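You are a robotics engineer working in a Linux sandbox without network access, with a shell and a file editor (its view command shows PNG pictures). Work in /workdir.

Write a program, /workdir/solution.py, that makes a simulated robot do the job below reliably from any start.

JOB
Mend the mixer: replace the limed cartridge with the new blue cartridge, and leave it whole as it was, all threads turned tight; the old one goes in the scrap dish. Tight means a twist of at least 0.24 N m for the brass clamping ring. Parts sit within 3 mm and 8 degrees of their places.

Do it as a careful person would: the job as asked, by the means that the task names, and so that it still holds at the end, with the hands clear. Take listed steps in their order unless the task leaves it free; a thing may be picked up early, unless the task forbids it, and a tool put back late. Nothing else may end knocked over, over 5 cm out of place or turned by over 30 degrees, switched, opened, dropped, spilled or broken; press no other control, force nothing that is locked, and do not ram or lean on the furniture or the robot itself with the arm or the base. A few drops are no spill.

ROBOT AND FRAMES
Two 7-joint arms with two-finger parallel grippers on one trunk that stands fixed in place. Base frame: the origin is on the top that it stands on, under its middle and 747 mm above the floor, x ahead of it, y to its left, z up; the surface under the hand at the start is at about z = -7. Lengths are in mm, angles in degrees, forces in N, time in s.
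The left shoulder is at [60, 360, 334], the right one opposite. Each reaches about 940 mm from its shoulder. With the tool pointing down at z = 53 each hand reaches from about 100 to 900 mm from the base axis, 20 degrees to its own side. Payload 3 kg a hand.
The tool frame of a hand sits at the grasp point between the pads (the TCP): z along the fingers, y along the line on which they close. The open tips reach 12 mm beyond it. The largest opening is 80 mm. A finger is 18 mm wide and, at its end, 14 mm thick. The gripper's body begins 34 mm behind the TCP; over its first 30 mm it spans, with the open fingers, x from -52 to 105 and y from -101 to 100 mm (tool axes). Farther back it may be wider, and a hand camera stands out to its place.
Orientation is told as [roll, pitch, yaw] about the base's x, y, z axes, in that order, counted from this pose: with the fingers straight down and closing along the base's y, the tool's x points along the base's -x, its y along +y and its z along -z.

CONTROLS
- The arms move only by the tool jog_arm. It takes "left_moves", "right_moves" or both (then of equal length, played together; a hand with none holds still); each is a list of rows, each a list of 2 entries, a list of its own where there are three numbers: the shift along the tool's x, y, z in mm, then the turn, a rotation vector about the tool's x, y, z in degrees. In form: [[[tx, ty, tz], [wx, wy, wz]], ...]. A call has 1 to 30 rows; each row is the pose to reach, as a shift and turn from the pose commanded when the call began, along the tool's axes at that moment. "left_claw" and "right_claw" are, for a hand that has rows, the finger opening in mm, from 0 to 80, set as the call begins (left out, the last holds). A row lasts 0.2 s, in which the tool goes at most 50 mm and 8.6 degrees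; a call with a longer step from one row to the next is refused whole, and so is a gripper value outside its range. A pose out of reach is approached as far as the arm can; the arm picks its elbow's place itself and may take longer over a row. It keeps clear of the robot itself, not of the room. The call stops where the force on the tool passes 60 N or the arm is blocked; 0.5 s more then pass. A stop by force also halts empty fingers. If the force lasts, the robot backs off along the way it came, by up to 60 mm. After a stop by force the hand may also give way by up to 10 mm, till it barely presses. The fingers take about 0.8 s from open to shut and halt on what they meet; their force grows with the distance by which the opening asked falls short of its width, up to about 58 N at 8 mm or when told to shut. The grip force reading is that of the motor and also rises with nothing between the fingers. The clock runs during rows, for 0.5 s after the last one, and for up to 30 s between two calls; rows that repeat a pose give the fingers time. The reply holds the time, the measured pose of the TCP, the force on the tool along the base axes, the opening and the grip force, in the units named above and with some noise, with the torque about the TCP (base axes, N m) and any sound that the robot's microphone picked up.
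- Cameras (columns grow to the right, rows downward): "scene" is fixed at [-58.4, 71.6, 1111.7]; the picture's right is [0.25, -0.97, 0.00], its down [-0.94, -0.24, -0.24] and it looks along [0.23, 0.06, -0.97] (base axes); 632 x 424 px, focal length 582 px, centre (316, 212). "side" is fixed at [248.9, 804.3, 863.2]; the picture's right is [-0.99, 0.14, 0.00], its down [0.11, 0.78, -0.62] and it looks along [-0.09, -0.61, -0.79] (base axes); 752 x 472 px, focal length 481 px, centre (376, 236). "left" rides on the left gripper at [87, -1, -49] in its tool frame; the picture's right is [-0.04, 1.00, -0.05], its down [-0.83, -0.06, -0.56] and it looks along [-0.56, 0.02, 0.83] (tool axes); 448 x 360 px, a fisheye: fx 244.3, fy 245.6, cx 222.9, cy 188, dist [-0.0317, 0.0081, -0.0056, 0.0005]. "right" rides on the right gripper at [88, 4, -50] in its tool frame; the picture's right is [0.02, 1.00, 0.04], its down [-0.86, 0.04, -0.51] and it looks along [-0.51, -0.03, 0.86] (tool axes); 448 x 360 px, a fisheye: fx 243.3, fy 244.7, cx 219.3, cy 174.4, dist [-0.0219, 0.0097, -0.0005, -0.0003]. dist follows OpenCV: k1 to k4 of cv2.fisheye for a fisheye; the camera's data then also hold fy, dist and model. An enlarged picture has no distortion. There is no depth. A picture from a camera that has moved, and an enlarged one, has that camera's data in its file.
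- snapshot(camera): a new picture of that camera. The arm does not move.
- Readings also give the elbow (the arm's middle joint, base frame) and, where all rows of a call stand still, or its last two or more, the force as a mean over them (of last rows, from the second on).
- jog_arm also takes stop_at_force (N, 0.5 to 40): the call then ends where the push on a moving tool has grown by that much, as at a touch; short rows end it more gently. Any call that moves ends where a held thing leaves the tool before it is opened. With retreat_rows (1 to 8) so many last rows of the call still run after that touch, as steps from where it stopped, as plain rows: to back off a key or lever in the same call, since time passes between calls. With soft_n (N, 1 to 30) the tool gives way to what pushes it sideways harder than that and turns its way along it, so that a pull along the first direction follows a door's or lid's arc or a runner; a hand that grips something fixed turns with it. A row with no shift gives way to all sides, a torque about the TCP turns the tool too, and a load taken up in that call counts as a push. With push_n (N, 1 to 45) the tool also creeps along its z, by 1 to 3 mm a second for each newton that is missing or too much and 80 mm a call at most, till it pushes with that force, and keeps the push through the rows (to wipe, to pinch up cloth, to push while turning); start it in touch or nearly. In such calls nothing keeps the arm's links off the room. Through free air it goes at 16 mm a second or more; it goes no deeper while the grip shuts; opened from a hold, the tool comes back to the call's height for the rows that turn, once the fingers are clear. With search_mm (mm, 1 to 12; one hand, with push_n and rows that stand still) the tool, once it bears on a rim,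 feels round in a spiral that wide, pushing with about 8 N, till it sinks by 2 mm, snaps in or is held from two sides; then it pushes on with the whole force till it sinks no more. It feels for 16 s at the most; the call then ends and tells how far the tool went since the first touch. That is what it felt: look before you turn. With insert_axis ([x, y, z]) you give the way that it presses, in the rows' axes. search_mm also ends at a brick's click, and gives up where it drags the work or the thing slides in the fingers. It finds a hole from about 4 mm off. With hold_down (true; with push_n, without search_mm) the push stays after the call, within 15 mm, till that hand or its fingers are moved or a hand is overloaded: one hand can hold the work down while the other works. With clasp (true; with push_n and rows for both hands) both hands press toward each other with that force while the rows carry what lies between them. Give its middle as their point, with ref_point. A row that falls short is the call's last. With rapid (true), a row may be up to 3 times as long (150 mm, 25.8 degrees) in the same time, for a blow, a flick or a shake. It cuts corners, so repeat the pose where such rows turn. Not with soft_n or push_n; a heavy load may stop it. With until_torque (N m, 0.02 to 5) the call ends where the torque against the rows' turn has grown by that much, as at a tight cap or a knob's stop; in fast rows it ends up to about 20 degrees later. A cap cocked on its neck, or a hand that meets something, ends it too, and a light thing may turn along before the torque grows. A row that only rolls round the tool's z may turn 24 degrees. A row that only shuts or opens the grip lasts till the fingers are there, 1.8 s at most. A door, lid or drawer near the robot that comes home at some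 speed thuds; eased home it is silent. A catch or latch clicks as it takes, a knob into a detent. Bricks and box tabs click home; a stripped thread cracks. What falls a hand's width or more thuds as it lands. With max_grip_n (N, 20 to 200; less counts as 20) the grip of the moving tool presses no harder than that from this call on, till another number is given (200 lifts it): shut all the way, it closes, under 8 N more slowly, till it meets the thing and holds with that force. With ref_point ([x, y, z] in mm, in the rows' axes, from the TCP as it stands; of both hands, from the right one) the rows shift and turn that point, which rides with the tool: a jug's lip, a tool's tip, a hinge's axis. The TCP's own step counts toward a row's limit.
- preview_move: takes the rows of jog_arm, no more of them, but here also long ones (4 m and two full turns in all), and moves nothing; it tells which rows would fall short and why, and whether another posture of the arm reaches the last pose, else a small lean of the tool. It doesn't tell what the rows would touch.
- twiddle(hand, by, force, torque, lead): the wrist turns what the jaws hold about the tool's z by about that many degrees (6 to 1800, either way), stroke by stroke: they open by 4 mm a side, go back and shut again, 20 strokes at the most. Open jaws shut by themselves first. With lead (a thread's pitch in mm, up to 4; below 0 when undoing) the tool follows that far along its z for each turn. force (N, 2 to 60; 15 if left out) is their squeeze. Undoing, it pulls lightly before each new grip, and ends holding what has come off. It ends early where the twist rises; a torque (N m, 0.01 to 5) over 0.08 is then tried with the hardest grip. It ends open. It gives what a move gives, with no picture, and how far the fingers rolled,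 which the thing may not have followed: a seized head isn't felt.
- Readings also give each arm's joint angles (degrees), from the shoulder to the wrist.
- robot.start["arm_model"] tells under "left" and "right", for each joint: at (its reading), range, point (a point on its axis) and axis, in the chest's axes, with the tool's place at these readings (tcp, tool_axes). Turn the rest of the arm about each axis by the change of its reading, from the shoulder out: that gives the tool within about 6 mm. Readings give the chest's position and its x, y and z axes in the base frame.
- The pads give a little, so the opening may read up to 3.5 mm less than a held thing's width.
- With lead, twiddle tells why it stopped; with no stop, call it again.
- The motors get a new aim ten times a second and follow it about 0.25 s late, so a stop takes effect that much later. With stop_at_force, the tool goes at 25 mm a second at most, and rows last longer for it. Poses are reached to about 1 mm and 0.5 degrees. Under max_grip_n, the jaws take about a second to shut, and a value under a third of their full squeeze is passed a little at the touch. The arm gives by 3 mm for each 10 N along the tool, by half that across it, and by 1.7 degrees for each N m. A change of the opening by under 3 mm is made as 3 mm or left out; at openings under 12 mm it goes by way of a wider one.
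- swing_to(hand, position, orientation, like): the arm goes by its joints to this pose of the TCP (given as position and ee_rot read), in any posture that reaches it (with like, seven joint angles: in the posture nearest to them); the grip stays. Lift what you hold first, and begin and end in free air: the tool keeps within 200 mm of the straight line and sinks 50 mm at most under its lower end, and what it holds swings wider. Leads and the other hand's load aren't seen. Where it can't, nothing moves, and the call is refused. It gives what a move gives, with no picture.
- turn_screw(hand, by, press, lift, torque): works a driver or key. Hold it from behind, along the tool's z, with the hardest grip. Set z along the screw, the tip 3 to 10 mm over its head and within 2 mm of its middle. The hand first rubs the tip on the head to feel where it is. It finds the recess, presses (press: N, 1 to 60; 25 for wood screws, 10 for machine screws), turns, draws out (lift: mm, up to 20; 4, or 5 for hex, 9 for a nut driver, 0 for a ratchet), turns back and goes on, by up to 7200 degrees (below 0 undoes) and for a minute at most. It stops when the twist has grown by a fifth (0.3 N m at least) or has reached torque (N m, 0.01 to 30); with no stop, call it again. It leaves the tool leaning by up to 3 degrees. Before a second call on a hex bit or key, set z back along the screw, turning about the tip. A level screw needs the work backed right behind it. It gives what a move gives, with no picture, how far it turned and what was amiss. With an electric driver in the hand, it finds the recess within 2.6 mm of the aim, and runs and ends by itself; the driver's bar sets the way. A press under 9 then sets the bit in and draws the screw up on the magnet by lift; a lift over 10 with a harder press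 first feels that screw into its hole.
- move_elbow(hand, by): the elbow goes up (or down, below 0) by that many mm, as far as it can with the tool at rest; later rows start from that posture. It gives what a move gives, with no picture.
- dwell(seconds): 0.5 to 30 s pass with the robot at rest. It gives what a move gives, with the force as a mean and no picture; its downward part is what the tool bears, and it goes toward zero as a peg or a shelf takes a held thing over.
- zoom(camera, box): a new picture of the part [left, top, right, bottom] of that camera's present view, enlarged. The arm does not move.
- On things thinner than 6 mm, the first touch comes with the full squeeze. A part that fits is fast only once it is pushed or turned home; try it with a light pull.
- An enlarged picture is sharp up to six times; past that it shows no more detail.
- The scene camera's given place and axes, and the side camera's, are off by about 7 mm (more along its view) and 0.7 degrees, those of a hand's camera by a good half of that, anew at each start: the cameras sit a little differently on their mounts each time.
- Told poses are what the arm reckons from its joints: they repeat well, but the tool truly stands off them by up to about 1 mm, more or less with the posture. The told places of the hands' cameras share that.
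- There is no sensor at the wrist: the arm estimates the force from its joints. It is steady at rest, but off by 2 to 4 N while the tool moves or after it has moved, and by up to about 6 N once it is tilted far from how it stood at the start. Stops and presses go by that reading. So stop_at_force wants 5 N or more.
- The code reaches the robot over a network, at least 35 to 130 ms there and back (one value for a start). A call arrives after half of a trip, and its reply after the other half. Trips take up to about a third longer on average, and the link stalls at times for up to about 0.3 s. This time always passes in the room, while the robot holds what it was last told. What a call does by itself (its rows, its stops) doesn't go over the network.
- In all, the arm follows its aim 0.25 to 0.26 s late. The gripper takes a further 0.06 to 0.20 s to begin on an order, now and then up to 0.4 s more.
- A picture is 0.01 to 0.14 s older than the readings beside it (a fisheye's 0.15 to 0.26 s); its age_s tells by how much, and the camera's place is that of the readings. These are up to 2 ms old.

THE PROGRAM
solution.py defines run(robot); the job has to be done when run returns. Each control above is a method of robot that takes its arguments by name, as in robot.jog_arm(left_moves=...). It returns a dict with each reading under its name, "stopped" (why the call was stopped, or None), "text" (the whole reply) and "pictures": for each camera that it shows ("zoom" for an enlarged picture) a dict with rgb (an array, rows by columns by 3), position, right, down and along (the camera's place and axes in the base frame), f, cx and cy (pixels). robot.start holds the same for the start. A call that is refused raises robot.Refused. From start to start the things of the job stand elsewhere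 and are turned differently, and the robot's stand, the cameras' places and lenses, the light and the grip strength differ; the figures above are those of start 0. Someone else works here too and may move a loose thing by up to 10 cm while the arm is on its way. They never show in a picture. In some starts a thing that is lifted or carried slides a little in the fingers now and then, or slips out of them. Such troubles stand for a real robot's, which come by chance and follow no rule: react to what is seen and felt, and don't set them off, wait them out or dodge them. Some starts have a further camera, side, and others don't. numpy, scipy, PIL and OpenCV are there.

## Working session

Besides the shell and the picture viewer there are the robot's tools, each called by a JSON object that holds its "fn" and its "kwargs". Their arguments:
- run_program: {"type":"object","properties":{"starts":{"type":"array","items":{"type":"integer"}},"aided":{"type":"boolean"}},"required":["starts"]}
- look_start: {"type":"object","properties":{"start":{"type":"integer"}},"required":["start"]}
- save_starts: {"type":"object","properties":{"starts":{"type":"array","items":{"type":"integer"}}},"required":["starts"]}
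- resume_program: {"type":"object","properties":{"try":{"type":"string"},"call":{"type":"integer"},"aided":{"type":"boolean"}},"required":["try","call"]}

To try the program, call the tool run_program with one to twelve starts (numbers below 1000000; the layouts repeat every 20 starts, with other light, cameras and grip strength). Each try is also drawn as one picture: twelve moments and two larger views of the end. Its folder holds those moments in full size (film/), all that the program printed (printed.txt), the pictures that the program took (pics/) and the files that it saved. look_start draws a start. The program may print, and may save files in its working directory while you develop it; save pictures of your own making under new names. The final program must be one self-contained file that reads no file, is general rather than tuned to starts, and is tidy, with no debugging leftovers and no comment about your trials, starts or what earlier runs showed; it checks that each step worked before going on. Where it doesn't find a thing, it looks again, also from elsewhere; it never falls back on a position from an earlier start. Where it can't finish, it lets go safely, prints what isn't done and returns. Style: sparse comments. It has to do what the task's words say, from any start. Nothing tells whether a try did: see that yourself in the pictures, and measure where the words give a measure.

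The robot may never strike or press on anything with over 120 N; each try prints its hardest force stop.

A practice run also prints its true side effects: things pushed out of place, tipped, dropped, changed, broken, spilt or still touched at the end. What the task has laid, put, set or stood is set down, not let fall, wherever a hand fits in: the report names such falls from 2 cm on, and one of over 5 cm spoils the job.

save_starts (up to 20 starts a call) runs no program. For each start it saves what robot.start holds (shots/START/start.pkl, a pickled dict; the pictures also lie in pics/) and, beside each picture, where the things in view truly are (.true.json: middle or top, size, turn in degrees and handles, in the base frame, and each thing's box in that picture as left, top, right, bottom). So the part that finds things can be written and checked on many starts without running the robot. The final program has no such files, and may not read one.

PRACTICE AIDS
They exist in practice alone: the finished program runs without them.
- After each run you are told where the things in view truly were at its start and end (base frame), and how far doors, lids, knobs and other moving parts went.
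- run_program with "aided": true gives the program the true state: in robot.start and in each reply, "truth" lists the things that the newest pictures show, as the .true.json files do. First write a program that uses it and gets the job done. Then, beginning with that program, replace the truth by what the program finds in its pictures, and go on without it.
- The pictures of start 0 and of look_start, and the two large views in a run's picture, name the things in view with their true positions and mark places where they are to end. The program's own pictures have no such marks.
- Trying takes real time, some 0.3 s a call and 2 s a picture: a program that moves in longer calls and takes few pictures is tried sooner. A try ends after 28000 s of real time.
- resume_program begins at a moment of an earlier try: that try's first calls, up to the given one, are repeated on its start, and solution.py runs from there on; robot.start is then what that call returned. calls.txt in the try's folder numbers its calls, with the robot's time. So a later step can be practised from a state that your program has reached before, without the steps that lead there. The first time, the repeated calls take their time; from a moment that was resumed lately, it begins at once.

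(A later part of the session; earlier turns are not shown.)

View /tmp/m.png

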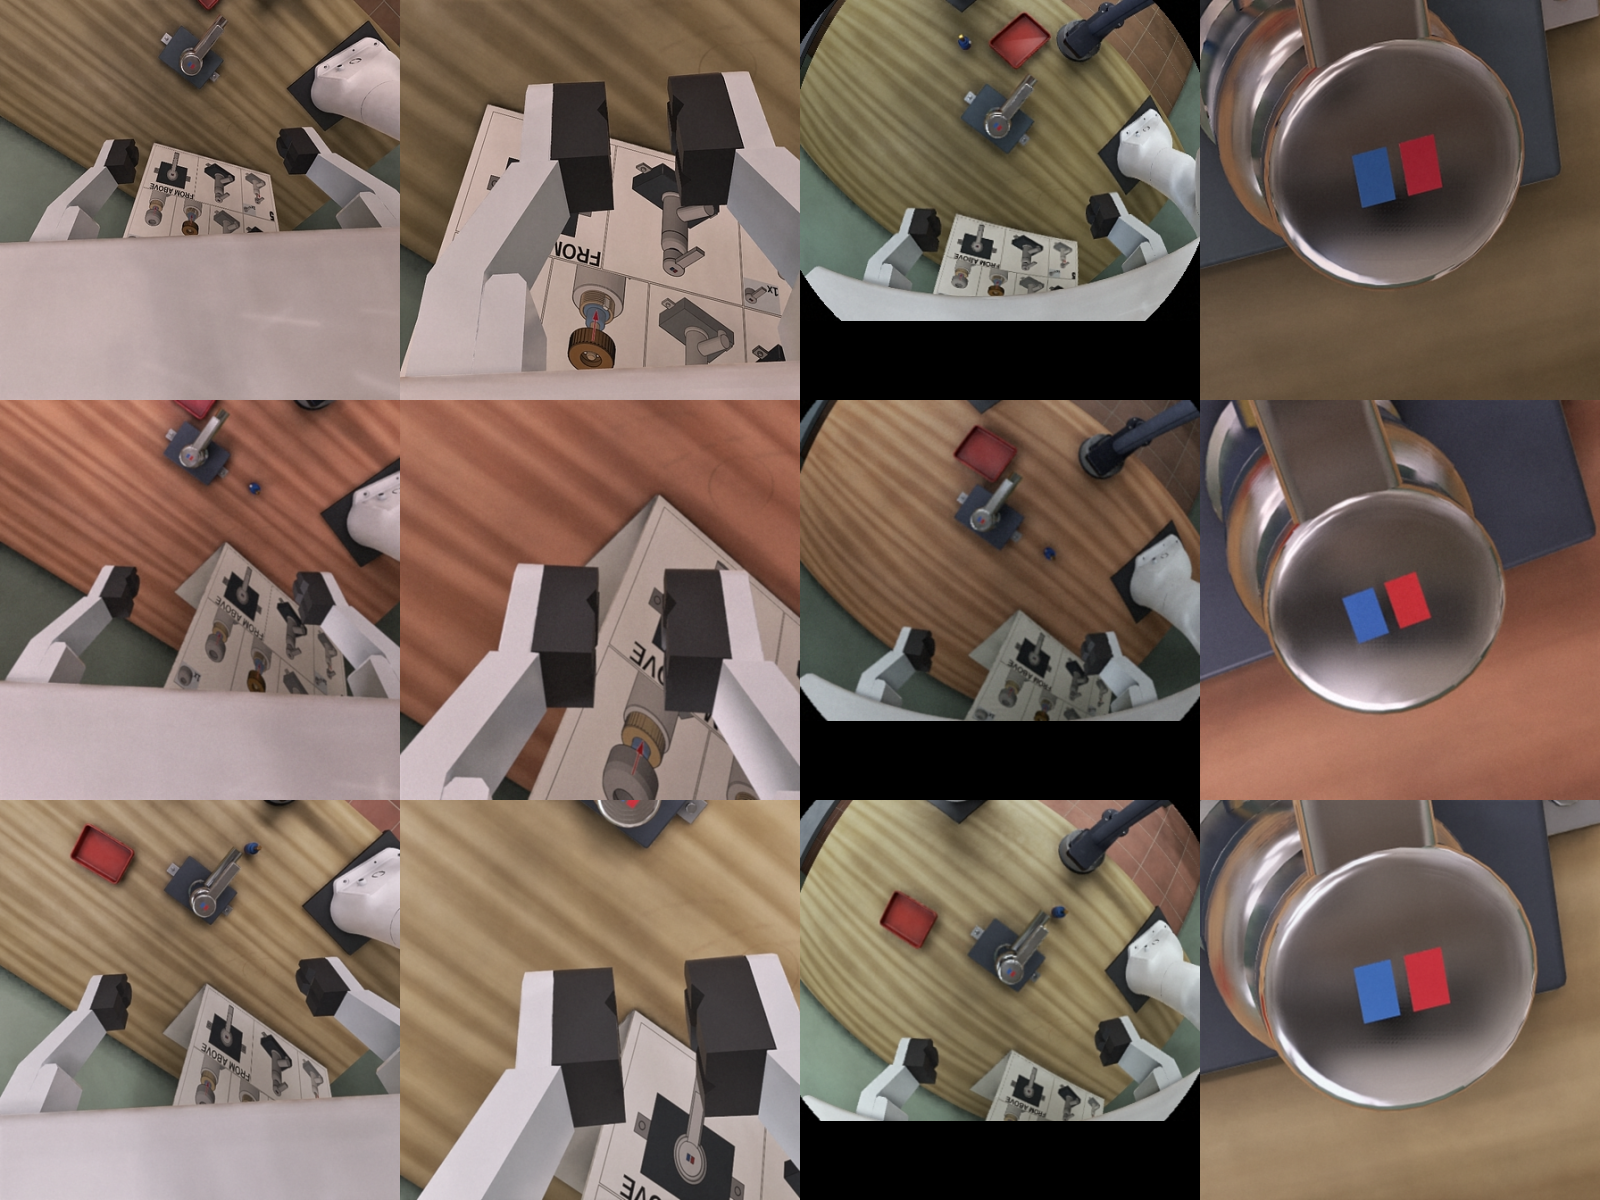

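```bash
cd /workdir && ls && cat base.py exp_lib.py e.py && cat mont.py last.sh show.py
```

```text
base.py
e.py
e_next.py
exp_lib.py
last.sh
mont.py
pics
runs
shots
show.py
solution.py
start0
import numpy as np, cv2
from scipy.spatial.transform import Rotation as Rot
R0 = np.diag([-1.0, 1.0, -1.0])
def rot_of(rpy): return Rot.from_euler('xyz', rpy, degrees=True).as_matrix() @ R0
def rpy_of(R): return Rot.from_matrix(R @ R0).as_euler('xyz', degrees=True)
def project(pic, P):
    d = np.asarray(P, float) - pic['position']
    x, y, z = d @ pic['right'], d @ pic['down'], d @ pic['along']
    if pic.get('model') == 'fisheye':
        r = np.hypot(x, y) + 1e-9
        t = np.arctan2(r, z); k = pic['dist']
        td = t * (1 + k[0]*t**2 + k[1]*t**4 + k[2]*t**6 + k[3]*t**8)
        return np.stack([pic['cx'] + pic['f']*td*x/r, pic['cy'] + pic['fy']*td*y/r], -1)
    return np.stack([pic['cx'] + pic['f']*x/z, pic['cy'] + pic.get('fy', pic['f'])*y/z], -1)
def down(yaw): return rot_of([0,0,yaw])
class Arm:
    quiet=False
    def __init__(s, robot, hand):
        s.robot, s.hand = robot, hand; s.take(robot.start)
    def take(s, r):
        h=s.hand
        if h+'_position' in r:
            s.r=r; s.p=np.array(r[h+'_position']); s.R=rot_of(r[h+'_ee_rot']); s.F=np.array(r[h+'_force']); s.w=r[h+'_grip_width']; s.q=np.array(r[h+'_joint angles'])
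        return r
    def log(s, tag):
        h=s.hand; r=s.r
        extra=[l for l in r['text'].split('\n') if not l.startswith(('left_','right_','chest','time_s','right joints allow','left joints allow','stopped in'))]
        print(tag, 't',r['time_s'],'p',r[h+'_position'],r[h+'_ee_rot'],'F',r[h+'_force'],'T',r[h+'_wrist_torque'],'w',s.w,r[h+'_grip_force'],'q',np.round(s.q).astype(int).tolist(),(r['stopped'] or '')[:90],extra or '')
    def jog(s, rows, claw=None, tag='', **kw):
        kw[s.hand+'_moves']=[[list(map(float,a)),list(map(float,b))] for a,b in rows]
        if claw is not None: kw[s.hand+'_claw']=float(claw)
        r=s.take(s.robot.jog_arm(**kw)); (s.log(tag) if tag and not s.quiet else 0); return r
    def go(s, p, R=None, claw=None, step=45, tag='go', **kw):
        R=s.R if R is None else R
        d=s.R.T@(np.array(p,float)-s.p); w=Rot.from_matrix(s.R.T@R).as_rotvec(degrees=True)
        n=int(max(1,np.ceil(np.linalg.norm(d)/step),np.ceil(np.linalg.norm(w)/8)))
        return s.jog([(d*k/n,w*k/n) for k in range(1,n+1)],claw,tag,**kw)
    def grip(s, w, n=1, **kw):
        return s.jog([((0,0,0),(0,0,0))]*n,w,'grip',**kw)
def zoom_at(robot, cam, pic, P, size):
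    u,v=project(pic,P); h=pic['f']*size/np.linalg.norm(np.array(P)-pic['position'])/2
    H,W=pic['rgb'].shape[:2]
    return robot.zoom(camera=cam,box=[max(0,u-h),max(0,v-h),min(W,u+h),min(H,v+h)])
_seen={}
def tr(r,only=''):
    for t in r.get('truth',[]):
        if only in t['name'] and 'leaflet' not in t['name'] and 'dish' not in t['name']:
            x=[t[k] for k in ('name','centre','size','yaw','tilt','foot_top_z')]
            if _seen.get(t['name'])!=x: print('    ',*x)
            _seen[t['name']]=x
import pickle
def run(robot):
    s=robot.start
    T={t['name']:t for t in s['truth']}
    A={h:Arm(robot,h) for h in ('left','right')}
    Arm.quiet=True
    c=np.array(T['chrome shroud']['centre']); c[2]=T['mixer lever']['foot_top_z'][1]
    D=[]
    mount={}
    for h,a in A.items():
        p=s['pictures'][h]; mount[h]=(a.R.T@(p['position']-a.p), a.R.T@np.array([p['right'],p['down'],p['along']]).T)
    def cam(a):
        p=dict(s['pictures'][a.hand]); t,M=mount[a.hand]; M=a.R@M
        p.update(position=a.p+a.R@t,right=M[:,0],down=M[:,1],along=M[:,2]); return p
    def keep(a,tag,r):
        D.append(dict(tag=tag,hand=a.hand,p=a.p,R=a.R,w=a.w,q=a.q,pic=list(r['pictures'].values())[0]))
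    def still(a): a.jog([((0,0,0),(0,0,0))])
    def park(a):
        sg=1 if a.hand=='left' else -1
        a.go([a.p[0],a.p[1],460]); a.go([400,450*sg,480],down(0))
    for a in A.values(): park(a)
    for h in ('right','left'):
        a=A[h]; sg=1 if h=='left' else -1
        a.go([300,-20*sg,430],rot_of([0,22,-50*sg])); still(a)
        for w in (80,40,12):
            a.grip(w,2); keep(a,'finger',robot.zoom(camera=h,box=[222-45-w*1.45,195,222+45+w*1.45,335]))
        a.grip(80)
        if h=='right':
            keep(a,'survey',robot.snapshot(camera=h))
        sh=np.array([60,360*sg]); d=c[:2]-sh; az=np.degrees(np.arctan2(d[1],d[0]))
        if np.linalg.norm(d)>370:
            for dy,pitch,roll,off in ((-60,0,0,(0,0,45)),(-60,15,0,(10,30,90)),(0,0,15,(0,-30,60)),(0,-12,0,(40,0,70)),(0,0,0,(0,0,130)),(60,0,-15,(-15,25,50)),(60,0,0,(30,-40,80)),(120,15,0,(0,0,45)),(120,0,0,(20,40,70)),(50,0,0,(0,0,100))):
                R=rot_of([roll,pitch,az-sg*dy])
                a.go(c-R@np.array(off,float),R); still(a)
                keep(a,'marks',zoom_at(robot,h,cam(a),c,56))
        park(a)
    pickle.dump(dict(D=D,T=T,mount=mount),open('data.pkl','wb'))
import sys,cv2,numpy as np
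def mont(files,out,cols=4,w=480):
    ims=[]
    for f in files:
        im=cv2.imread(f) if isinstance(f,str) else f
        h=int(im.shape[0]*w/im.shape[1]); ims.append(cv2.resize(im,(w,h),interpolation=cv2.INTER_AREA if w<im.shape[1] else cv2.INTER_CUBIC))
    H=max(i.shape[0] for i in ims)
    rows=(len(ims)+cols-1)//cols
    M=np.zeros((rows*H,cols*w,3),np.uint8)
    for k,i in enumerate(ims):
        M[k//cols*H:k//cols*H+i.shape[0],k%cols*w:(k%cols+1)*w]=i
        if isinstance(files[k],str): cv2.putText(M,files[k][-32:],(k%cols*w+3,k//cols*H+14),0,0.45,(0,255,255),1)
    cv2.imwrite(out,M)
if __name__=='__main__':
    mont(sys.argv[4:],sys.argv[1],int(sys.argv[2]),int(sys.argv[3]))
d=$(ls -d runs/* | tail -1); python3 mont.py /tmp/m.png ${1:-3} ${2:-448} $(ls $d/pics/*${3}*.png | grep -v /000_)
import json,pickle,glob,numpy as np
for s in range(20):
    d=pickle.load(open(f'shots/{s}/start.pkl','rb'))
    th={}
    for f in glob.glob(f'shots/{s}/pics/*.true.json'):
        for t in json.load(open(f))['things']: th[t['name']]=t
    print('==',s,list(d['pictures']),d['left_position'],d['right_position'], d['pictures']['scene']['position'],d['pictures']['scene']['f'],d['pictures']['scene']['rgb'].shape)
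    for n,t in sorted(th.items()):
        print('   ',{k:v for k,v in t.items() if k!='box'})
d=pickle.load(open(f'shots/0/start.pkl','rb'))
for k,v in d.items():
    if k!='pictures': print(k,v)
print({k:v for k,v in d['pictures']['left'].items() if k!='rgb'})
```

View /workdir/start0/pics/000_side.png

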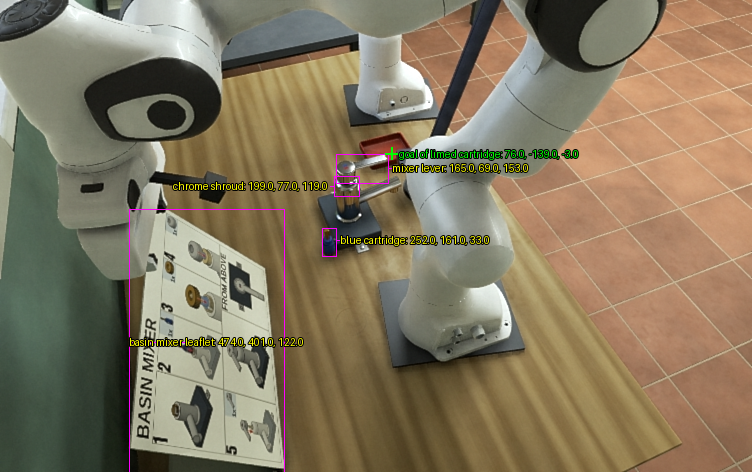

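```bash
cd /workdir && ls runs | tail -40 && ls runs/031_start16/pics && python3 mont.py /tmp/m.png 7 256 $(ls runs/031_start16/pics/*.png | grep -v /000_) && python3 show.py | head -150 | cut -c1-260
```

```text
002_start0
003_start16
004_start16
005_start16
006_start16
007_start16
008_start16
009_start16
010_start16
011_start16
011_start3
012_start16
013_start16
014_start16
015_start16
016_start16
017_start16
018_start16
019_start16
020_start16
021_start16
022_start16
023_start16
024_start16
025_start16
026_start16
027_start16
028_start16
029_start16
030_start16
031_start10
031_start12
031_start16
031_start19
000_left.json
000_left.png
000_right.json
000_right.png
000_scene.json
000_scene.png
000_side.json
000_side.png
009_zoom.json
009_zoom.png
012_zoom.json
012_zoom.png
014_zoom.json
014_zoom.png
016_right.json
016_right.png
020_zoom.json
020_zoom.png
023_zoom.json
023_zoom.png
027_zoom.json
027_zoom.png
030_zoom.json
030_zoom.png
033_zoom.json
033_zoom.png
037_zoom.json
037_zoom.png
040_zoom.json
040_zoom.png
044_zoom.json
044_zoom.png
047_zoom.json
047_zoom.png
051_zoom.json
051_zoom.png
059_zoom.json
059_zoom.png
061_zoom.json
061_zoom.png
063_zoom.json
063_zoom.png
068_zoom.json
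068_zoom.png
071_zoom.json
071_zoom.png
075_zoom.json
075_zoom.png
078_zoom.json
078_zoom.png
081_zoom.json
081_zoom.png
085_zoom.json
085_zoom.png
088_zoom.json
088_zoom.png
092_zoom.json
092_zoom.png
095_zoom.json
095_zoom.png
099_zoom.json
099_zoom.png
== 0 ['scene', 'right', 'left', 'side'] [468.7, 387.0, 386.8] [483.7, -38.7, 345.2] [ -58.4   71.6 1111.7] 582.5 (424, 632, 3)
    {'name': 'basin mixer leaflet', 'centre': [474.0, 401.0, 122.0], 'size': [410.0, 188.0, 259.0], 'yaw': -86.0, 'tilt': 0, 'foot_top_z': [-7.0, 252.0]}
    {'name': 'blue cartridge', 'centre': [252.0, 161.0, 33.0], 'size': [27.0, 31.0, 80.0], 'yaw': -74.0, 'tilt': 0, 'foot_top_z': [-7.0, 72.0]}
    {'name': 'chrome shroud', 'centre': [199.0, 77.0, 119.0], 'size': [53.0, 53.0, 25.0], 'yaw': -77.0, 'tilt': 0, 'foot_top_z': [106.0, 131.0]}
    {'name': 'mixer lever', 'centre': [165.0, 69.0, 153.0], 'size': [42.0, 113.0, 28.0], 'yaw': -77.0, 'tilt': 0, 'foot_top_z': [139.0, 167.0]}
    {'name': 'scrap dish', 'top': [76.0, -139.0, -3.0], 'size': [109.0, 83.0], 'yaw': 12.0}
== 1 ['scene', 'right', 'left', 'side'] [449.4, 444.9, 350.7] [620.0, -33.7, 378.6] [ -47.2 -119.3 1072.4] 344.5 (424, 632, 3)
    {'name': 'basin mixer leaflet', 'centre': [580.0, 387.0, 126.0], 'size': [416.0, 191.0, 263.0], 'yaw': -78.0, 'tilt': 0, 'foot_top_z': [-5.0, 258.0]}
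    {'name': 'blue cartridge', 'centre': [325.0, 117.0, 29.0], 'size': [24.0, 27.0, 70.0], 'yaw': -107.0, 'tilt': 0, 'foot_top_z': [-5.0, 64.0]}
    {'name': 'chrome shroud', 'centre': [260.0, 152.0, 105.0], 'size': [46.0, 46.0, 22.0], 'yaw': -80.0, 'tilt': 0, 'foot_top_z': [94.0, 116.0]}
    {'name': 'mixer lever', 'centre': [230.0, 147.0, 135.0], 'size': [37.0, 98.0, 24.0], 'yaw': -80.0, 'tilt': 0, 'foot_top_z': [123.0, 147.0]}
    {'name': 'scrap dish', 'top': [151.0, -195.0, -2.0], 'size': [115.0, 83.0], 'yaw': -88.0}
== 2 ['scene', 'right', 'left', 'side'] [345.2, 496.0, 355.4] [552.0, 93.9, 355.1] [ 164.2  -50.9 1065.4] 482.7 (424, 632, 3)
    {'name': 'basin mixer leaflet', 'centre': [512.0, 592.0, 114.0], 'size': [392.0, 180.0, 247.0], 'yaw': -67.0, 'tilt': 0, 'foot_top_z': [-10.0, 238.0]}
    {'name': 'blue cartridge', 'centre': [105.0, 138.0, 28.0], 'size': [26.0, 30.0, 77.0], 'yaw': -75.0, 'tilt': 0, 'foot_top_z': [-10.0, 67.0]}
    {'name': 'chrome shroud', 'centre': [265.0, 206.0, 111.0], 'size': [51.0, 51.0, 24.0], 'yaw': -82.0, 'tilt': 0, 'foot_top_z': [99.0, 123.0]}
    {'name': 'mixer lever', 'centre': [232.0, 201.0, 145.0], 'size': [40.0, 108.0, 27.0], 'yaw': -82.0, 'tilt': 0, 'foot_top_z': [131.0, 158.0]}
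    {'name': 'scrap dish', 'top': [211.0, -18.0, -6.0], 'size': [108.0, 83.0], 'yaw': -132.0}
== 3 ['scene', 'right', 'left', 'side'] [448.4, 275.7, 400.1] [555.8, -118.8, 384.9] [ 179.8 -168.8 1081.5] 514.3 (424, 632, 3)
    {'name': 'basin mixer leaflet', 'centre': [605.0, 281.0, 127.0], 'size': [409.0, 188.0, 259.0], 'yaw': -113.0, 'tilt': 0, 'foot_top_z': [-2.0, 256.0]}
    {'name': 'blue cartridge', 'centre': [342.0, 18.0, 32.0], 'size': [23.0, 26.0, 69.0], 'yaw': -160.0, 'tilt': 0, 'foot_top_z': [-2.0, 66.0]}
    {'name': 'chrome shroud', 'centre': [302.0, 124.0, 106.0], 'size': [45.0, 45.0, 22.0], 'yaw': -93.0, 'tilt': 0, 'foot_top_z': [95.0, 117.0]}
    {'name': 'mixer lever', 'centre': [272.0, 126.0, 136.0], 'size': [36.0, 97.0, 24.0], 'yaw': -93.0, 'tilt': 0, 'foot_top_z': [124.0, 148.0]}
    {'name': 'scrap dish', 'top': [208.0, -175.0, 2.0], 'size': [112.0, 86.0], 'yaw': -99.0}
== 4 ['scene', 'right', 'left', 'side'] [448.3, 455.2, 330.8] [480.5, 68.4, 365.6] [ 166.9  275.8 1213.3] 534.1 (424, 632, 3)
    {'name': 'basin mixer leaflet', 'centre': [621.0, 606.0, 128.0], 'size': [418.0, 192.0, 264.0], 'yaw': -103.0, 'tilt': 0, 'foot_top_z': [-4.0, 260.0]}
    {'name': 'blue cartridge', 'centre': [244.0, 48.0, 34.0], 'size': [25.0, 29.0, 75.0], 'yaw': 164.0, 'tilt': 0, 'foot_top_z': [-4.0, 72.0]}
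    {'name': 'chrome shroud', 'centre': [304.0, 216.0, 115.0], 'size': [50.0, 50.0, 24.0], 'yaw': -87.0, 'tilt': 0, 'foot_top_z': [103.0, 127.0]}
    {'name': 'mixer lever', 'centre': [271.0, 214.0, 148.0], 'size': [40.0, 106.0, 26.0], 'yaw': -87.0, 'tilt': 0, 'foot_top_z': [135.0, 161.0]}
    {'name': 'red scrap dish', 'centre': [257.0, -73.0, 7.0], 'size': [121.0, 96.0, 21.0], 'yaw': -105.0, 'tilt': 0, 'foot_top_z': [-4.0, 17.0]}
    {'name': 'scrap dish', 'top': [257.0, -73.0, 0.0], 'size': [108.0, 83.0], 'yaw': -105.0}
== 5 ['scene', 'right', 'left', 'side'] [497.0, 217.1, 396.0] [649.9, -128.7, 353.4] [  92.5  266.4 1204.4] 525.9 (424, 632, 3)
    {'name': 'basin mixer leaflet', 'centre': [476.0, 522.0, 131.0], 'size': [414.0, 190.0, 261.0], 'yaw': -86.0, 'tilt': 0, 'foot_top_z': [0.0, 261.0]}
    {'name': 'blue cartridge', 'centre': [207.0, -163.0, 37.0], 'size': [25.0, 28.0, 73.0], 'yaw': 34.0, 'tilt': 0, 'foot_top_z': [0.0, 73.0]}
    {'name': 'chrome shroud', 'centre': [259.0, 57.0, 116.0], 'size': [48.0, 48.0, 23.0], 'yaw': -77.0, 'tilt': 0, 'foot_top_z': [104.0, 127.0]}
    {'name': 'mixer lever', 'centre': [228.0, 50.0, 148.0], 'size': [39.0, 103.0, 26.0], 'yaw': -77.0, 'tilt': 0, 'foot_top_z': [135.0, 160.0]}
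    {'name': 'red scrap dish', 'centre': [406.0, 95.0, 11.0], 'size': [130.0, 99.0, 22.0], 'yaw': -162.0, 'tilt': 0, 'foot_top_z': [0.0, 22.0]}
    {'name': 'scrap dish', 'top': [406.0, 95.0, 4.0], 'size': [116.0, 85.0], 'yaw': -162.0}
== 6 ['scene', 'right', 'left', 'side'] [505.9, 441.5, 318.0] [541.7, -60.0, 370.4] [ -70.7   37.8 1087.2] 505.4 (424, 632, 3)
    {'name': 'basin mixer leaflet', 'centre': [660.0, 383.0, 121.0], 'size': [410.0, 188.0, 259.0], 'yaw': -98.0, 'tilt': 0, 'foot_top_z': [-8.0, 251.0]}
    {'name': 'blue cartridge', 'centre': [162.0, 38.0, 26.0], 'size': [23.0, 26.0, 69.0], 'yaw': 75.0, 'tilt': 0, 'foot_top_z': [-8.0, 61.0]}
    {'name': 'chrome shroud', 'centre': [305.0, 139.0, 101.0], 'size': [45.0, 45.0, 22.0], 'yaw': -95.0, 'tilt': 0, 'foot_top_z': [90.0, 111.0]}
    {'name': 'mixer lever', 'centre': [274.0, 141.0, 131.0], 'size': [36.0, 97.0, 24.0], 'yaw': -95.0, 'tilt': 0, 'foot_top_z': [119.0, 143.0]}
    {'name': 'scrap dish', 'top': [238.0, -96.0, -4.0], 'size': [110.0, 84.0], 'yaw': -120.0}
== 7 ['scene', 'right', 'left', 'side'] [388.6, 548.5, 405.2] [551.9, 94.0, 330.0] [-263.5  164.7 1422.6] 582.5 (424, 632, 3)
    {'name': 'basin mixer leaflet', 'centre': [440.0, 552.0, 123.0], 'size': [420.0, 193.0, 265.0], 'yaw': -91.0, 'tilt': 0, 'foot_top_z': [-10.0, 256.0]}
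    {'name': 'blue cartridge', 'centre': [142.0, 140.0, 26.0], 'size': [24.0, 28.0, 72.0], 'yaw': -151.0, 'tilt': 0, 'foot_top_z': [-10.0, 62.0]}
    {'name': 'chrome shroud', 'centre': [222.0, 204.0, 104.0], 'size': [48.0, 48.0, 23.0], 'yaw': -76.0, 'tilt': 0, 'foot_top_z': [93.0, 116.0]}
    {'name': 'mixer lever', 'centre': [191.0, 196.0, 136.0], 'size': [38.0, 102.0, 25.0], 'yaw': -76.0, 'tilt': 0, 'foot_top_z': [123.0, 148.0]}
    {'name': 'scrap dish', 'top': [171.0, -70.0, -6.0], 'size': [108.0, 85.0], 'yaw': -42.0}
== 8 ['scene', 'right', 'left', 'side'] [574.4, 393.1, 423.0] [590.5, -82.4, 327.6] [ 297.3  443.1 1433.5] 582.5 (424, 632, 3)
    {'name': 'basin mixer leaflet', 'centre': [632.0, 339.0, 121.0], 'size': [405.0, 186.0, 256.0], 'yaw': -104.0, 'tilt': 0, 'foot_top_z': [-7.0, 249.0]}
    {'name': 'blue cartridge', 'centre': [389.0, -23.0, 33.0], 'size': [27.0, 31.0, 80.0], 'yaw': 83.0, 'tilt': 0, 'foot_top_z': [-7.0, 73.0]}
    {'name': 'chrome shroud', 'centre': [323.0, 91.0, 119.0], 'size': [53.0, 53.0, 25.0], 'yaw': -95.0, 'tilt': 0, 'foot_top_z': [107.0, 132.0]}
    {'name': 'mixer lever', 'centre': [288.0, 94.0, 154.0], 'size': [42.0, 113.0, 28.0], 'yaw': -95.0, 'tilt': 0, 'foot_top_z': [140.0, 168.0]}
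    {'name': 'scrap dish', 'top': [215.0, -73.0, -3.0], 'size': [112.0, 85.0], 'yaw': -43.0}
== 9 ['scene', 'right', 'left', 'side'] [481.9, 56.6, 385.0] [523.7, -386.5, 331.4] [ 171.7  -91.7 1139.5] 458.6 (424, 632, 3)
    {'name': 'basin mixer leaflet', 'centre': [626.0, 85.0, 140.0], 'size': [452.0, 207.0, 285.0], 'yaw': -87.0, 'tilt': 0, 'foot_top_z': [-3.0, 283.0]}
    {'name': 'blue cartridge', 'centre': [333.0, 15.0, 34.0], 'size': [25.0, 28.0, 73.0], 'yaw': 160.0, 'tilt': 0, 'foot_top_z': [-3.0, 70.0]}
    {'name': 'chrome shroud', 'centre': [279.0, -79.0, 112.0], 'size': [48.0, 48.0, 23.0], 'yaw': -102.0, 'tilt': 0, 'foot_top_z': [101.0, 124.0]}
    {'name': 'mixer lever', 'centre': [248.0, -73.0, 144.0], 'size': [38.0, 103.0, 26.0], 'yaw': -102.0, 'tilt': 0, 'foot_top_z': [132.0, 157.0]}
    {'name': 'scrap dish', 'top': [76.0, -157.0, 1.0], 'size': [112.0, 81.0], 'yaw': -166.0}
== 10 ['scene', 'right', 'left', 'side'] [561.2, 143.1, 399.3] [450.9, -322.8, 332.2] [-100.7  -89.7 1091.9] 414.6 (424, 632, 3)
    {'name': 'basin mixer leaflet', 'centre': [461.0, 413.0, 139.0], 'size': [454.0, 208.0, 287.0], 'yaw': -82.0, 'tilt': 0, 'foot_top_z': [-5.0, 282.0]}
    {'name': 'blue cartridge', 'centre': [248.0, 99.0, 30.0], 'size': [23.0, 27.0, 69.0], 'yaw': 16.0, 'tilt': 0, 'foot_top_z': [-5.0, 65.0]}
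    {'name': 'chrome shroud', 'centre': [303.0, -49.0, 105.0], 'size': [46.0, 46.0, 22.0], 'yaw': -75.0, 'tilt': 0, 'foot_top_z': [94.0, 116.0]}
    {'name': 'mixer lever', 'centre': [274.0, -57.0, 135.0], 'size': [37.0, 98.0, 24.0], 'yaw': -75.0, 'tilt': 0, 'foot_top_z': [123.0, 148.0]}
    {'name': 'red scrap dish', 'centre': [216.0, -171.0, 6.0], 'size': [121.0, 97.0, 21.0], 'yaw': -74.0, 'tilt': 0, 'foot_top_z': [-5.0, 16.0]}
    {'name': 'scrap dish', 'top': [216.0, -171.0, -1.0], 'size': [108.0, 83.0], 'yaw': -74.0}
== 11 ['scene', 'right', 'left', 'side'] [553.0, 331.1, 360.0] [596.3, -168.4, 314.3] [ -34.2  101.6 1084.3] 582.5 (424, 632, 3)
    {'name': 'basin mixer leaflet', 'centre': [572.0, 296.0, 138.0], 'size': [448.0, 206.0, 283.0], 'yaw': -103.0, 'tilt': 0, 'foot_top_z': [-4.0, 279.0]}
    {'name': 'blue cartridge', 'centre': [162.0, -100.0, 33.0], 'size': [25.0, 28.0, 74.0], 'yaw': -84.0, 'tilt': 0, 'foot_top_z': [-4.0, 70.0]}
    {'name': 'chrome shroud', 'centre': [288.0, 96.0, 113.0], 'size': [49.0, 49.0, 23.0], 'yaw': -89.0, 'tilt': 0, 'foot_top_z': [101.0, 124.0]}
    {'name': 'mixer lever', 'centre': [255.0, 95.0, 145.0], 'size': [39.0, 104.0, 26.0], 'yaw': -89.0, 'tilt': 0, 'foot_top_z': [132.0, 158.0]}
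    {'name': 'red scrap dish', 'centre': [319.0, -75.0, 7.0], 'size': [124.0, 94.0, 21.0], 'yaw': -92.0, 'tilt': 0, 'foot_top_z': [-4.0, 17.0]}
    {'name': 'scrap dish', 'top': [319.0, -75.0, 0.0], 'size': [110.0, 81.0], 'yaw': -92.0}
== 12 ['scene', 'right', 'left', 'side'] [637.1, 213.3, 413.5] [490.7, -211.9, 349.7] [  19.1 -221.  1043.6] 329.2 (424, 632, 3)
    {'name': 'basin mixer leaflet', 'centre': [594.0, 316.0, 132.0], 'size': [448.0, 205.0, 283.0], 'yaw': -79.0, 'tilt': 0, 'foot_top_z': [-10.0, 273.0]}
    {'name': 'blue cartridge', 'centre': [313.0, -82.0, 25.0], 'size': [24.0, 27.0, 70.0], 'yaw': -164.0, 'tilt': 0, 'foot_top_z': [-10.0, 60.0]}
    {'name': 'chrome shroud', 'centre': [284.0, 53.0, 101.0], 'size': [46.0, 46.0, 22.0], 'yaw': -76.0, 'tilt': 0, 'foot_top_z': [90.0, 112.0]}
    {'name': 'mixer lever', 'centre': [253.0, 46.0, 132.0], 'size': [37.0, 99.0, 25.0], 'yaw': -76.0, 'tilt': 0, 'foot_top_z': [119.0, 144.0]}
    {'name': 'scrap dish', 'top': [131.0, -165.0, -6.0], 'size': [110.0, 80.0], 'yaw': -118.0}
== 13 ['scene', 'right', 'left', 'side'] [434.7, 448.7, 336.0] [576.9, 20.6, 354.6] [  60.9   50.3 1019.5] 492.8 (424, 632, 3)
    {'name': 'basin mixer leaflet', 'centre': [615.0, 369.0, 138.0], 'size': [442.0, 203.0, 279.0], 'yaw': -88.0, 'tilt': 0, 'foot_top_z': [-2.0, 278.0]}
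    {'name': 'blue cartridge', 'centre': [358.0, 74.0, 37.0], 'size': [26.0, 30.0, 78.0], 'yaw': 122.0, 'tilt': 0, 'foot_top_z': [-2.0, 76.0]}
    {'name': 'chrome shroud', 'centre': [293.0, 169.0, 121.0], 'size': [51.0, 51.0, 25.0], 'yaw': -102.0, 'tilt': 0, 'foot_top_z': [109.0, 133.0]}
    {'name': 'mixer lever', 'centre': [260.0, 177.0, 155.0], 'size': [41.0, 110.0, 27.0], 'yaw': -102.0, 'tilt': 0, 'foot_top_z': [141.0, 169.0]}
    {'name': 'scrap dish', 'top': [241.0, -4.0, 2.0], 'size': [112.0, 82.0], 'yaw': -136.0}
== 14 ['scene', 'right', 'left', 'side'] [388.0, 536.9, 397.1] [545.1, -9.9, 311.3] [ -65.   131.9 1074.4] 582.5 (424, 632, 3)
    {'name': 'basin mixer leaflet', 'centre': [484.0, 434.0, 134.0], 'size': [439.0, 202.0, 278.0], 'yaw': -82.0, 'tilt': 0, 'foot_top_z': [-5.0, 273.0]}
    {'name': 'blue cartridge', 'centre': [246.0, 14.0, 31.0], 'size': [25.0, 28.0, 73.0], 'yaw': 141.0, 'tilt': 0, 'foot_top_z': [-5.0, 67.0]}
    {'name': 'chrome shroud', 'centre': [249.0, 159.0, 110.0], 'size': [48.0, 48.0, 23.0], 'yaw': -78.0, 'tilt': 0, 'foot_top_z': [98.0, 121.0]}
    {'name': 'mixer lever', 'centre': [218.0, 152.0, 141.0], 'size': [38.0, 102.0, 25.0], 'yaw': -78.0, 'tilt': 0, 'foot_top_z': [128.0, 154.0]}
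    {'name': 'scrap dish', 'top': [141.0, -28.0, -1.0], 'size': [114.0, 84.0], 'yaw': -2.0}
== 15 ['scene', 'right', 'left', 'side'] [436.7, 383.3, 341.6] [629.2, 6.3, 315.4] [ -69.5 -261.7 1423.4] 532.9 (424, 632, 3)
    {'name': 'basin mixer leaflet', 'centre': [570.0, 455.0, 134.0], 'size': [433.0, 199.0, 274.0], 'yaw': -80.0, 'tilt': 0, 'foot_top_z': [-3.0, 271.0]}
    {'name': 'blue cartridge', 'centre': [244.0, 222.0, 34.0], 'size': [25.0, 28.0, 74.0], 'yaw': -56.0, 'tilt': 0, 'foot_top_z': [-3.0, 71.0]}
    {'name': 'chrome shroud', 'centre': [302.0, 143.0, 113.0], 'size': [49.0, 49.0, 23.0], 'yaw': -85.0, 'tilt': 0, 'foot_top_z': [102.0, 125.0]}
    {'name': 'mixer lever', 'centre': [270.0, 140.0, 146.0], 'size': [39.0, 104.0, 26.0], 'yaw': -85.0, 'tilt': 0, 'foot_top_z': [133.0, 159.0]}
    {'name': 'scrap dish', 'top': [128.0, -185.0, 1.0], 'size': [112.0, 81.0], 'yaw': -125.0}
== 16 ['scene', 'right', 'left', 'side'] [506.7, 129.0, 335.8] [602.4, -340.2, 418.7] [  76.5 -201.6 1181.5] 497.9 (424, 632, 3)
    {'name': 'basin mixer leaflet', 'centre': [550.0, 327.0, 122.0], 'size': [397.0, 182.0, 251.0], 'yaw': -62.0, 'tilt': 0, 'foot_top_z': [-3.0, 247.0]}
    {'name': 'blue cartridge', 'centre': [216.0, -183.0, 35.0], 'size': [26.0, 30.0, 77.0], 'yaw': -141.0, 'tilt': 0, 'foot_top_z': [-3.0, 73.0]}
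    {'name': 'chrome shroud', 'centre': [294.0, 3.0, 118.0], 'size': [51.0, 51.0, 24.0], 'yaw': -83.0, 'tilt': 0, 'foot_top_z': [106.0, 130.0]}
    {'name': 'mixer lever', 'centre': [260.0, -1.0, 151.0], 'size': [40.0, 108.0, 27.0], 'yaw': -83.0, 'tilt': 0, 'foot_top_z': [138.0, 165.0]}
    {'name': 'scrap dish', 'top': [114.0, -98.0, 1.0], 'size': [116.0, 82.0], 'yaw': -179.0}
== 17 ['scene', 'right', 'left', 'side'] [546.6, 190.8, 363.0] [512.0, -221.7, 389.2] [  -1.9   81.5 1070.7] 582.5 (424, 632, 3)
    {'name': 'basin mixer leaflet', 'centre': [508.0, 320.0, 140.0], 'size': [444.0, 204.0, 280.0], 'yaw': -85.0, 'tilt': 0, 'foot_top_z': [0.0, 280.0]}
    {'name': 'blue cartridge', 'centre': [391.0, -10.0, 35.0], 'size': [24.0, 27.0, 70.0], 'yaw': -31.0, 'tilt': 0, 'foot_top_z': [0.0, 70.0]}
    {'name': 'chrome shroud', 'centre': [250.0, 28.0, 110.0], 'size': [46.0, 46.0, 22.0], 'yaw': -76.0, 'tilt': 0, 'foot_top_z': [99.0, 121.0]}
    {'name': 'mixer lever', 'centre': [220.0, 21.0, 141.0], 'size': [37.0, 99.0, 25.0], 'yaw': -76.0, 'tilt': 0, 'foot_top_z': [128.0, 153.0]}
    {'name': 'scrap dish', 'top': [226.0, -147.0, 3.0], 'size': [109.0, 82.0], 'yaw': -54.0}
== 18 ['scene', 'right', 'left', 'side'] [433.7, 365.8, 382.3] [511.2, -118.6, 371.4] [ -27.1  155.6 1057. ] 482.2 (424, 632, 3)
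    {'name': 'basin mixer leaflet', 'centre': [460.0, 337.0, 137.0], 'size': [443.0, 203.0, 280.0], 'yaw': -77.0, 'tilt': 0, 'foot_top_z': [-3.0, 277.0]}
    {'name': 'blue cartridge', 'centre': [315.0, 83.0, 35.0], 'size': [26.0, 30.0, 77.0], 'yaw': 138.0, 'tilt': 0, 'foot_top_z': [-3.0, 74.0]}
    {'name': 'chrome shroud', 'centre': [234.0, 79.0, 119.0], 'size': [51.0, 51.0, 24.0], 'yaw': -80.0, 'tilt': 0, 'foot_top_z': [106.0, 131.0]}
    {'name': 'mixer lever', 'centre': [201.0, 73.0, 152.0], 'size': [41.0, 109.0, 27.0], 'yaw': -80.0, 'tilt': 0, 'foot_top_z': [139.0, 166.0]}
    {'name': 'scrap dish', 'top': [208.0, -132.0, 1.0], 'size': [111.0, 80.0], 'yaw': -32.0}
== 19 ['scene', 'right', 'left', 'side'] [570.7, 199.1, 360.4] [576.3, -202.3, 354.8] [ 429.   230.8 1165.3] 431.7 (424, 632, 3)
    {'name': 'basin mixer leaflet', 'centre': [556.0, 479.0, 135.0], 'size': [450.0, 206.0, 284.0], 'yaw': -83.0, 'tilt': 0, 'foot_top_z': [-7.0, 277.0]}
    {'name': 'blue cartridge', 'centre': [153.0, 62.0, 32.0], 'size': [26.0, 30.0, 78.0], 'yaw': -121.0, 'tilt': 0, 'foot_top_z': [-7.0, 71.0]}
    {'name': 'chrome shroud', 'centre': [310.0, 47.0, 116.0], 'size': [52.0, 52.0, 25.0], 'yaw': -83.0, 'tilt': 0, 'foot_top_z': [104.0, 129.0]}
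    {'name': 'mixer lever', 'centre': [275.0, 43.0, 151.0], 'size': [41.0, 110.0, 27.0], 'yaw': -83.0, 'tilt': 0, 'foot_top_z': [137.0, 164.0]}
    {'name': 'red scrap dish', 'centre': [412.0, -185.0, 4.0], 'size': [129.0, 96.0, 22.0], 'yaw': -77.0, 'tilt': 0, 'foot_top_z': [-7.0, 15.0]}
    {'name': 'scrap dish', 'top': [412.0, -185.0, -3.0], 'size': [115.0, 83.0], 'yaw': -77.0}
stopped None
text time_s: 0.0
left_position: [468.7, 387.0, 386.8]
left_ee_rot: [0.0, -0.1, 0.1]
left_force: [0.0, 0.0, 0.0]
left_wrist_torque: [0.0, 0.0, 0.0]
left_grip_width: 80.0
left_grip_force: 0.0
left_joint angles: [-4.6, -26.5, 0.7, 137.4, 0.4, 69.0, -4.1]
left_elbow: [-7.0, 354.0, 654.1]
right_position: [483.7, -38.7, 345.2]
right_ee_rot: [0.0, 0.0, 0.0]
right_force: [0.0, 0.0, 0.0]
right_wrist_torque: [0.0, 0.0, 0.0]
right_grip_width: 80.0
right_grip_force: 0.2
right_joint angles: [31.1, -3.3, 6.0, 120.5, 0.4, 62.8, 36.9]
right_elbow: [110.1, -320.1, 654.0]
chest position: [0.0, -0.0, 334.0]
chest axes: [[1.0, -0.0002, 0.0], [0.0002, 1.0, 0.0], [0.0, 0.0, 1.0]]
time_s 0.0
left_position [468.7, 387.0, 386.8]
left_ee_rot [0.0, -0.1, 0.1]
left_force [0.0, 0.0, 0.0]
left_wrist_torque [0.0, 0.0, 0.0]
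```

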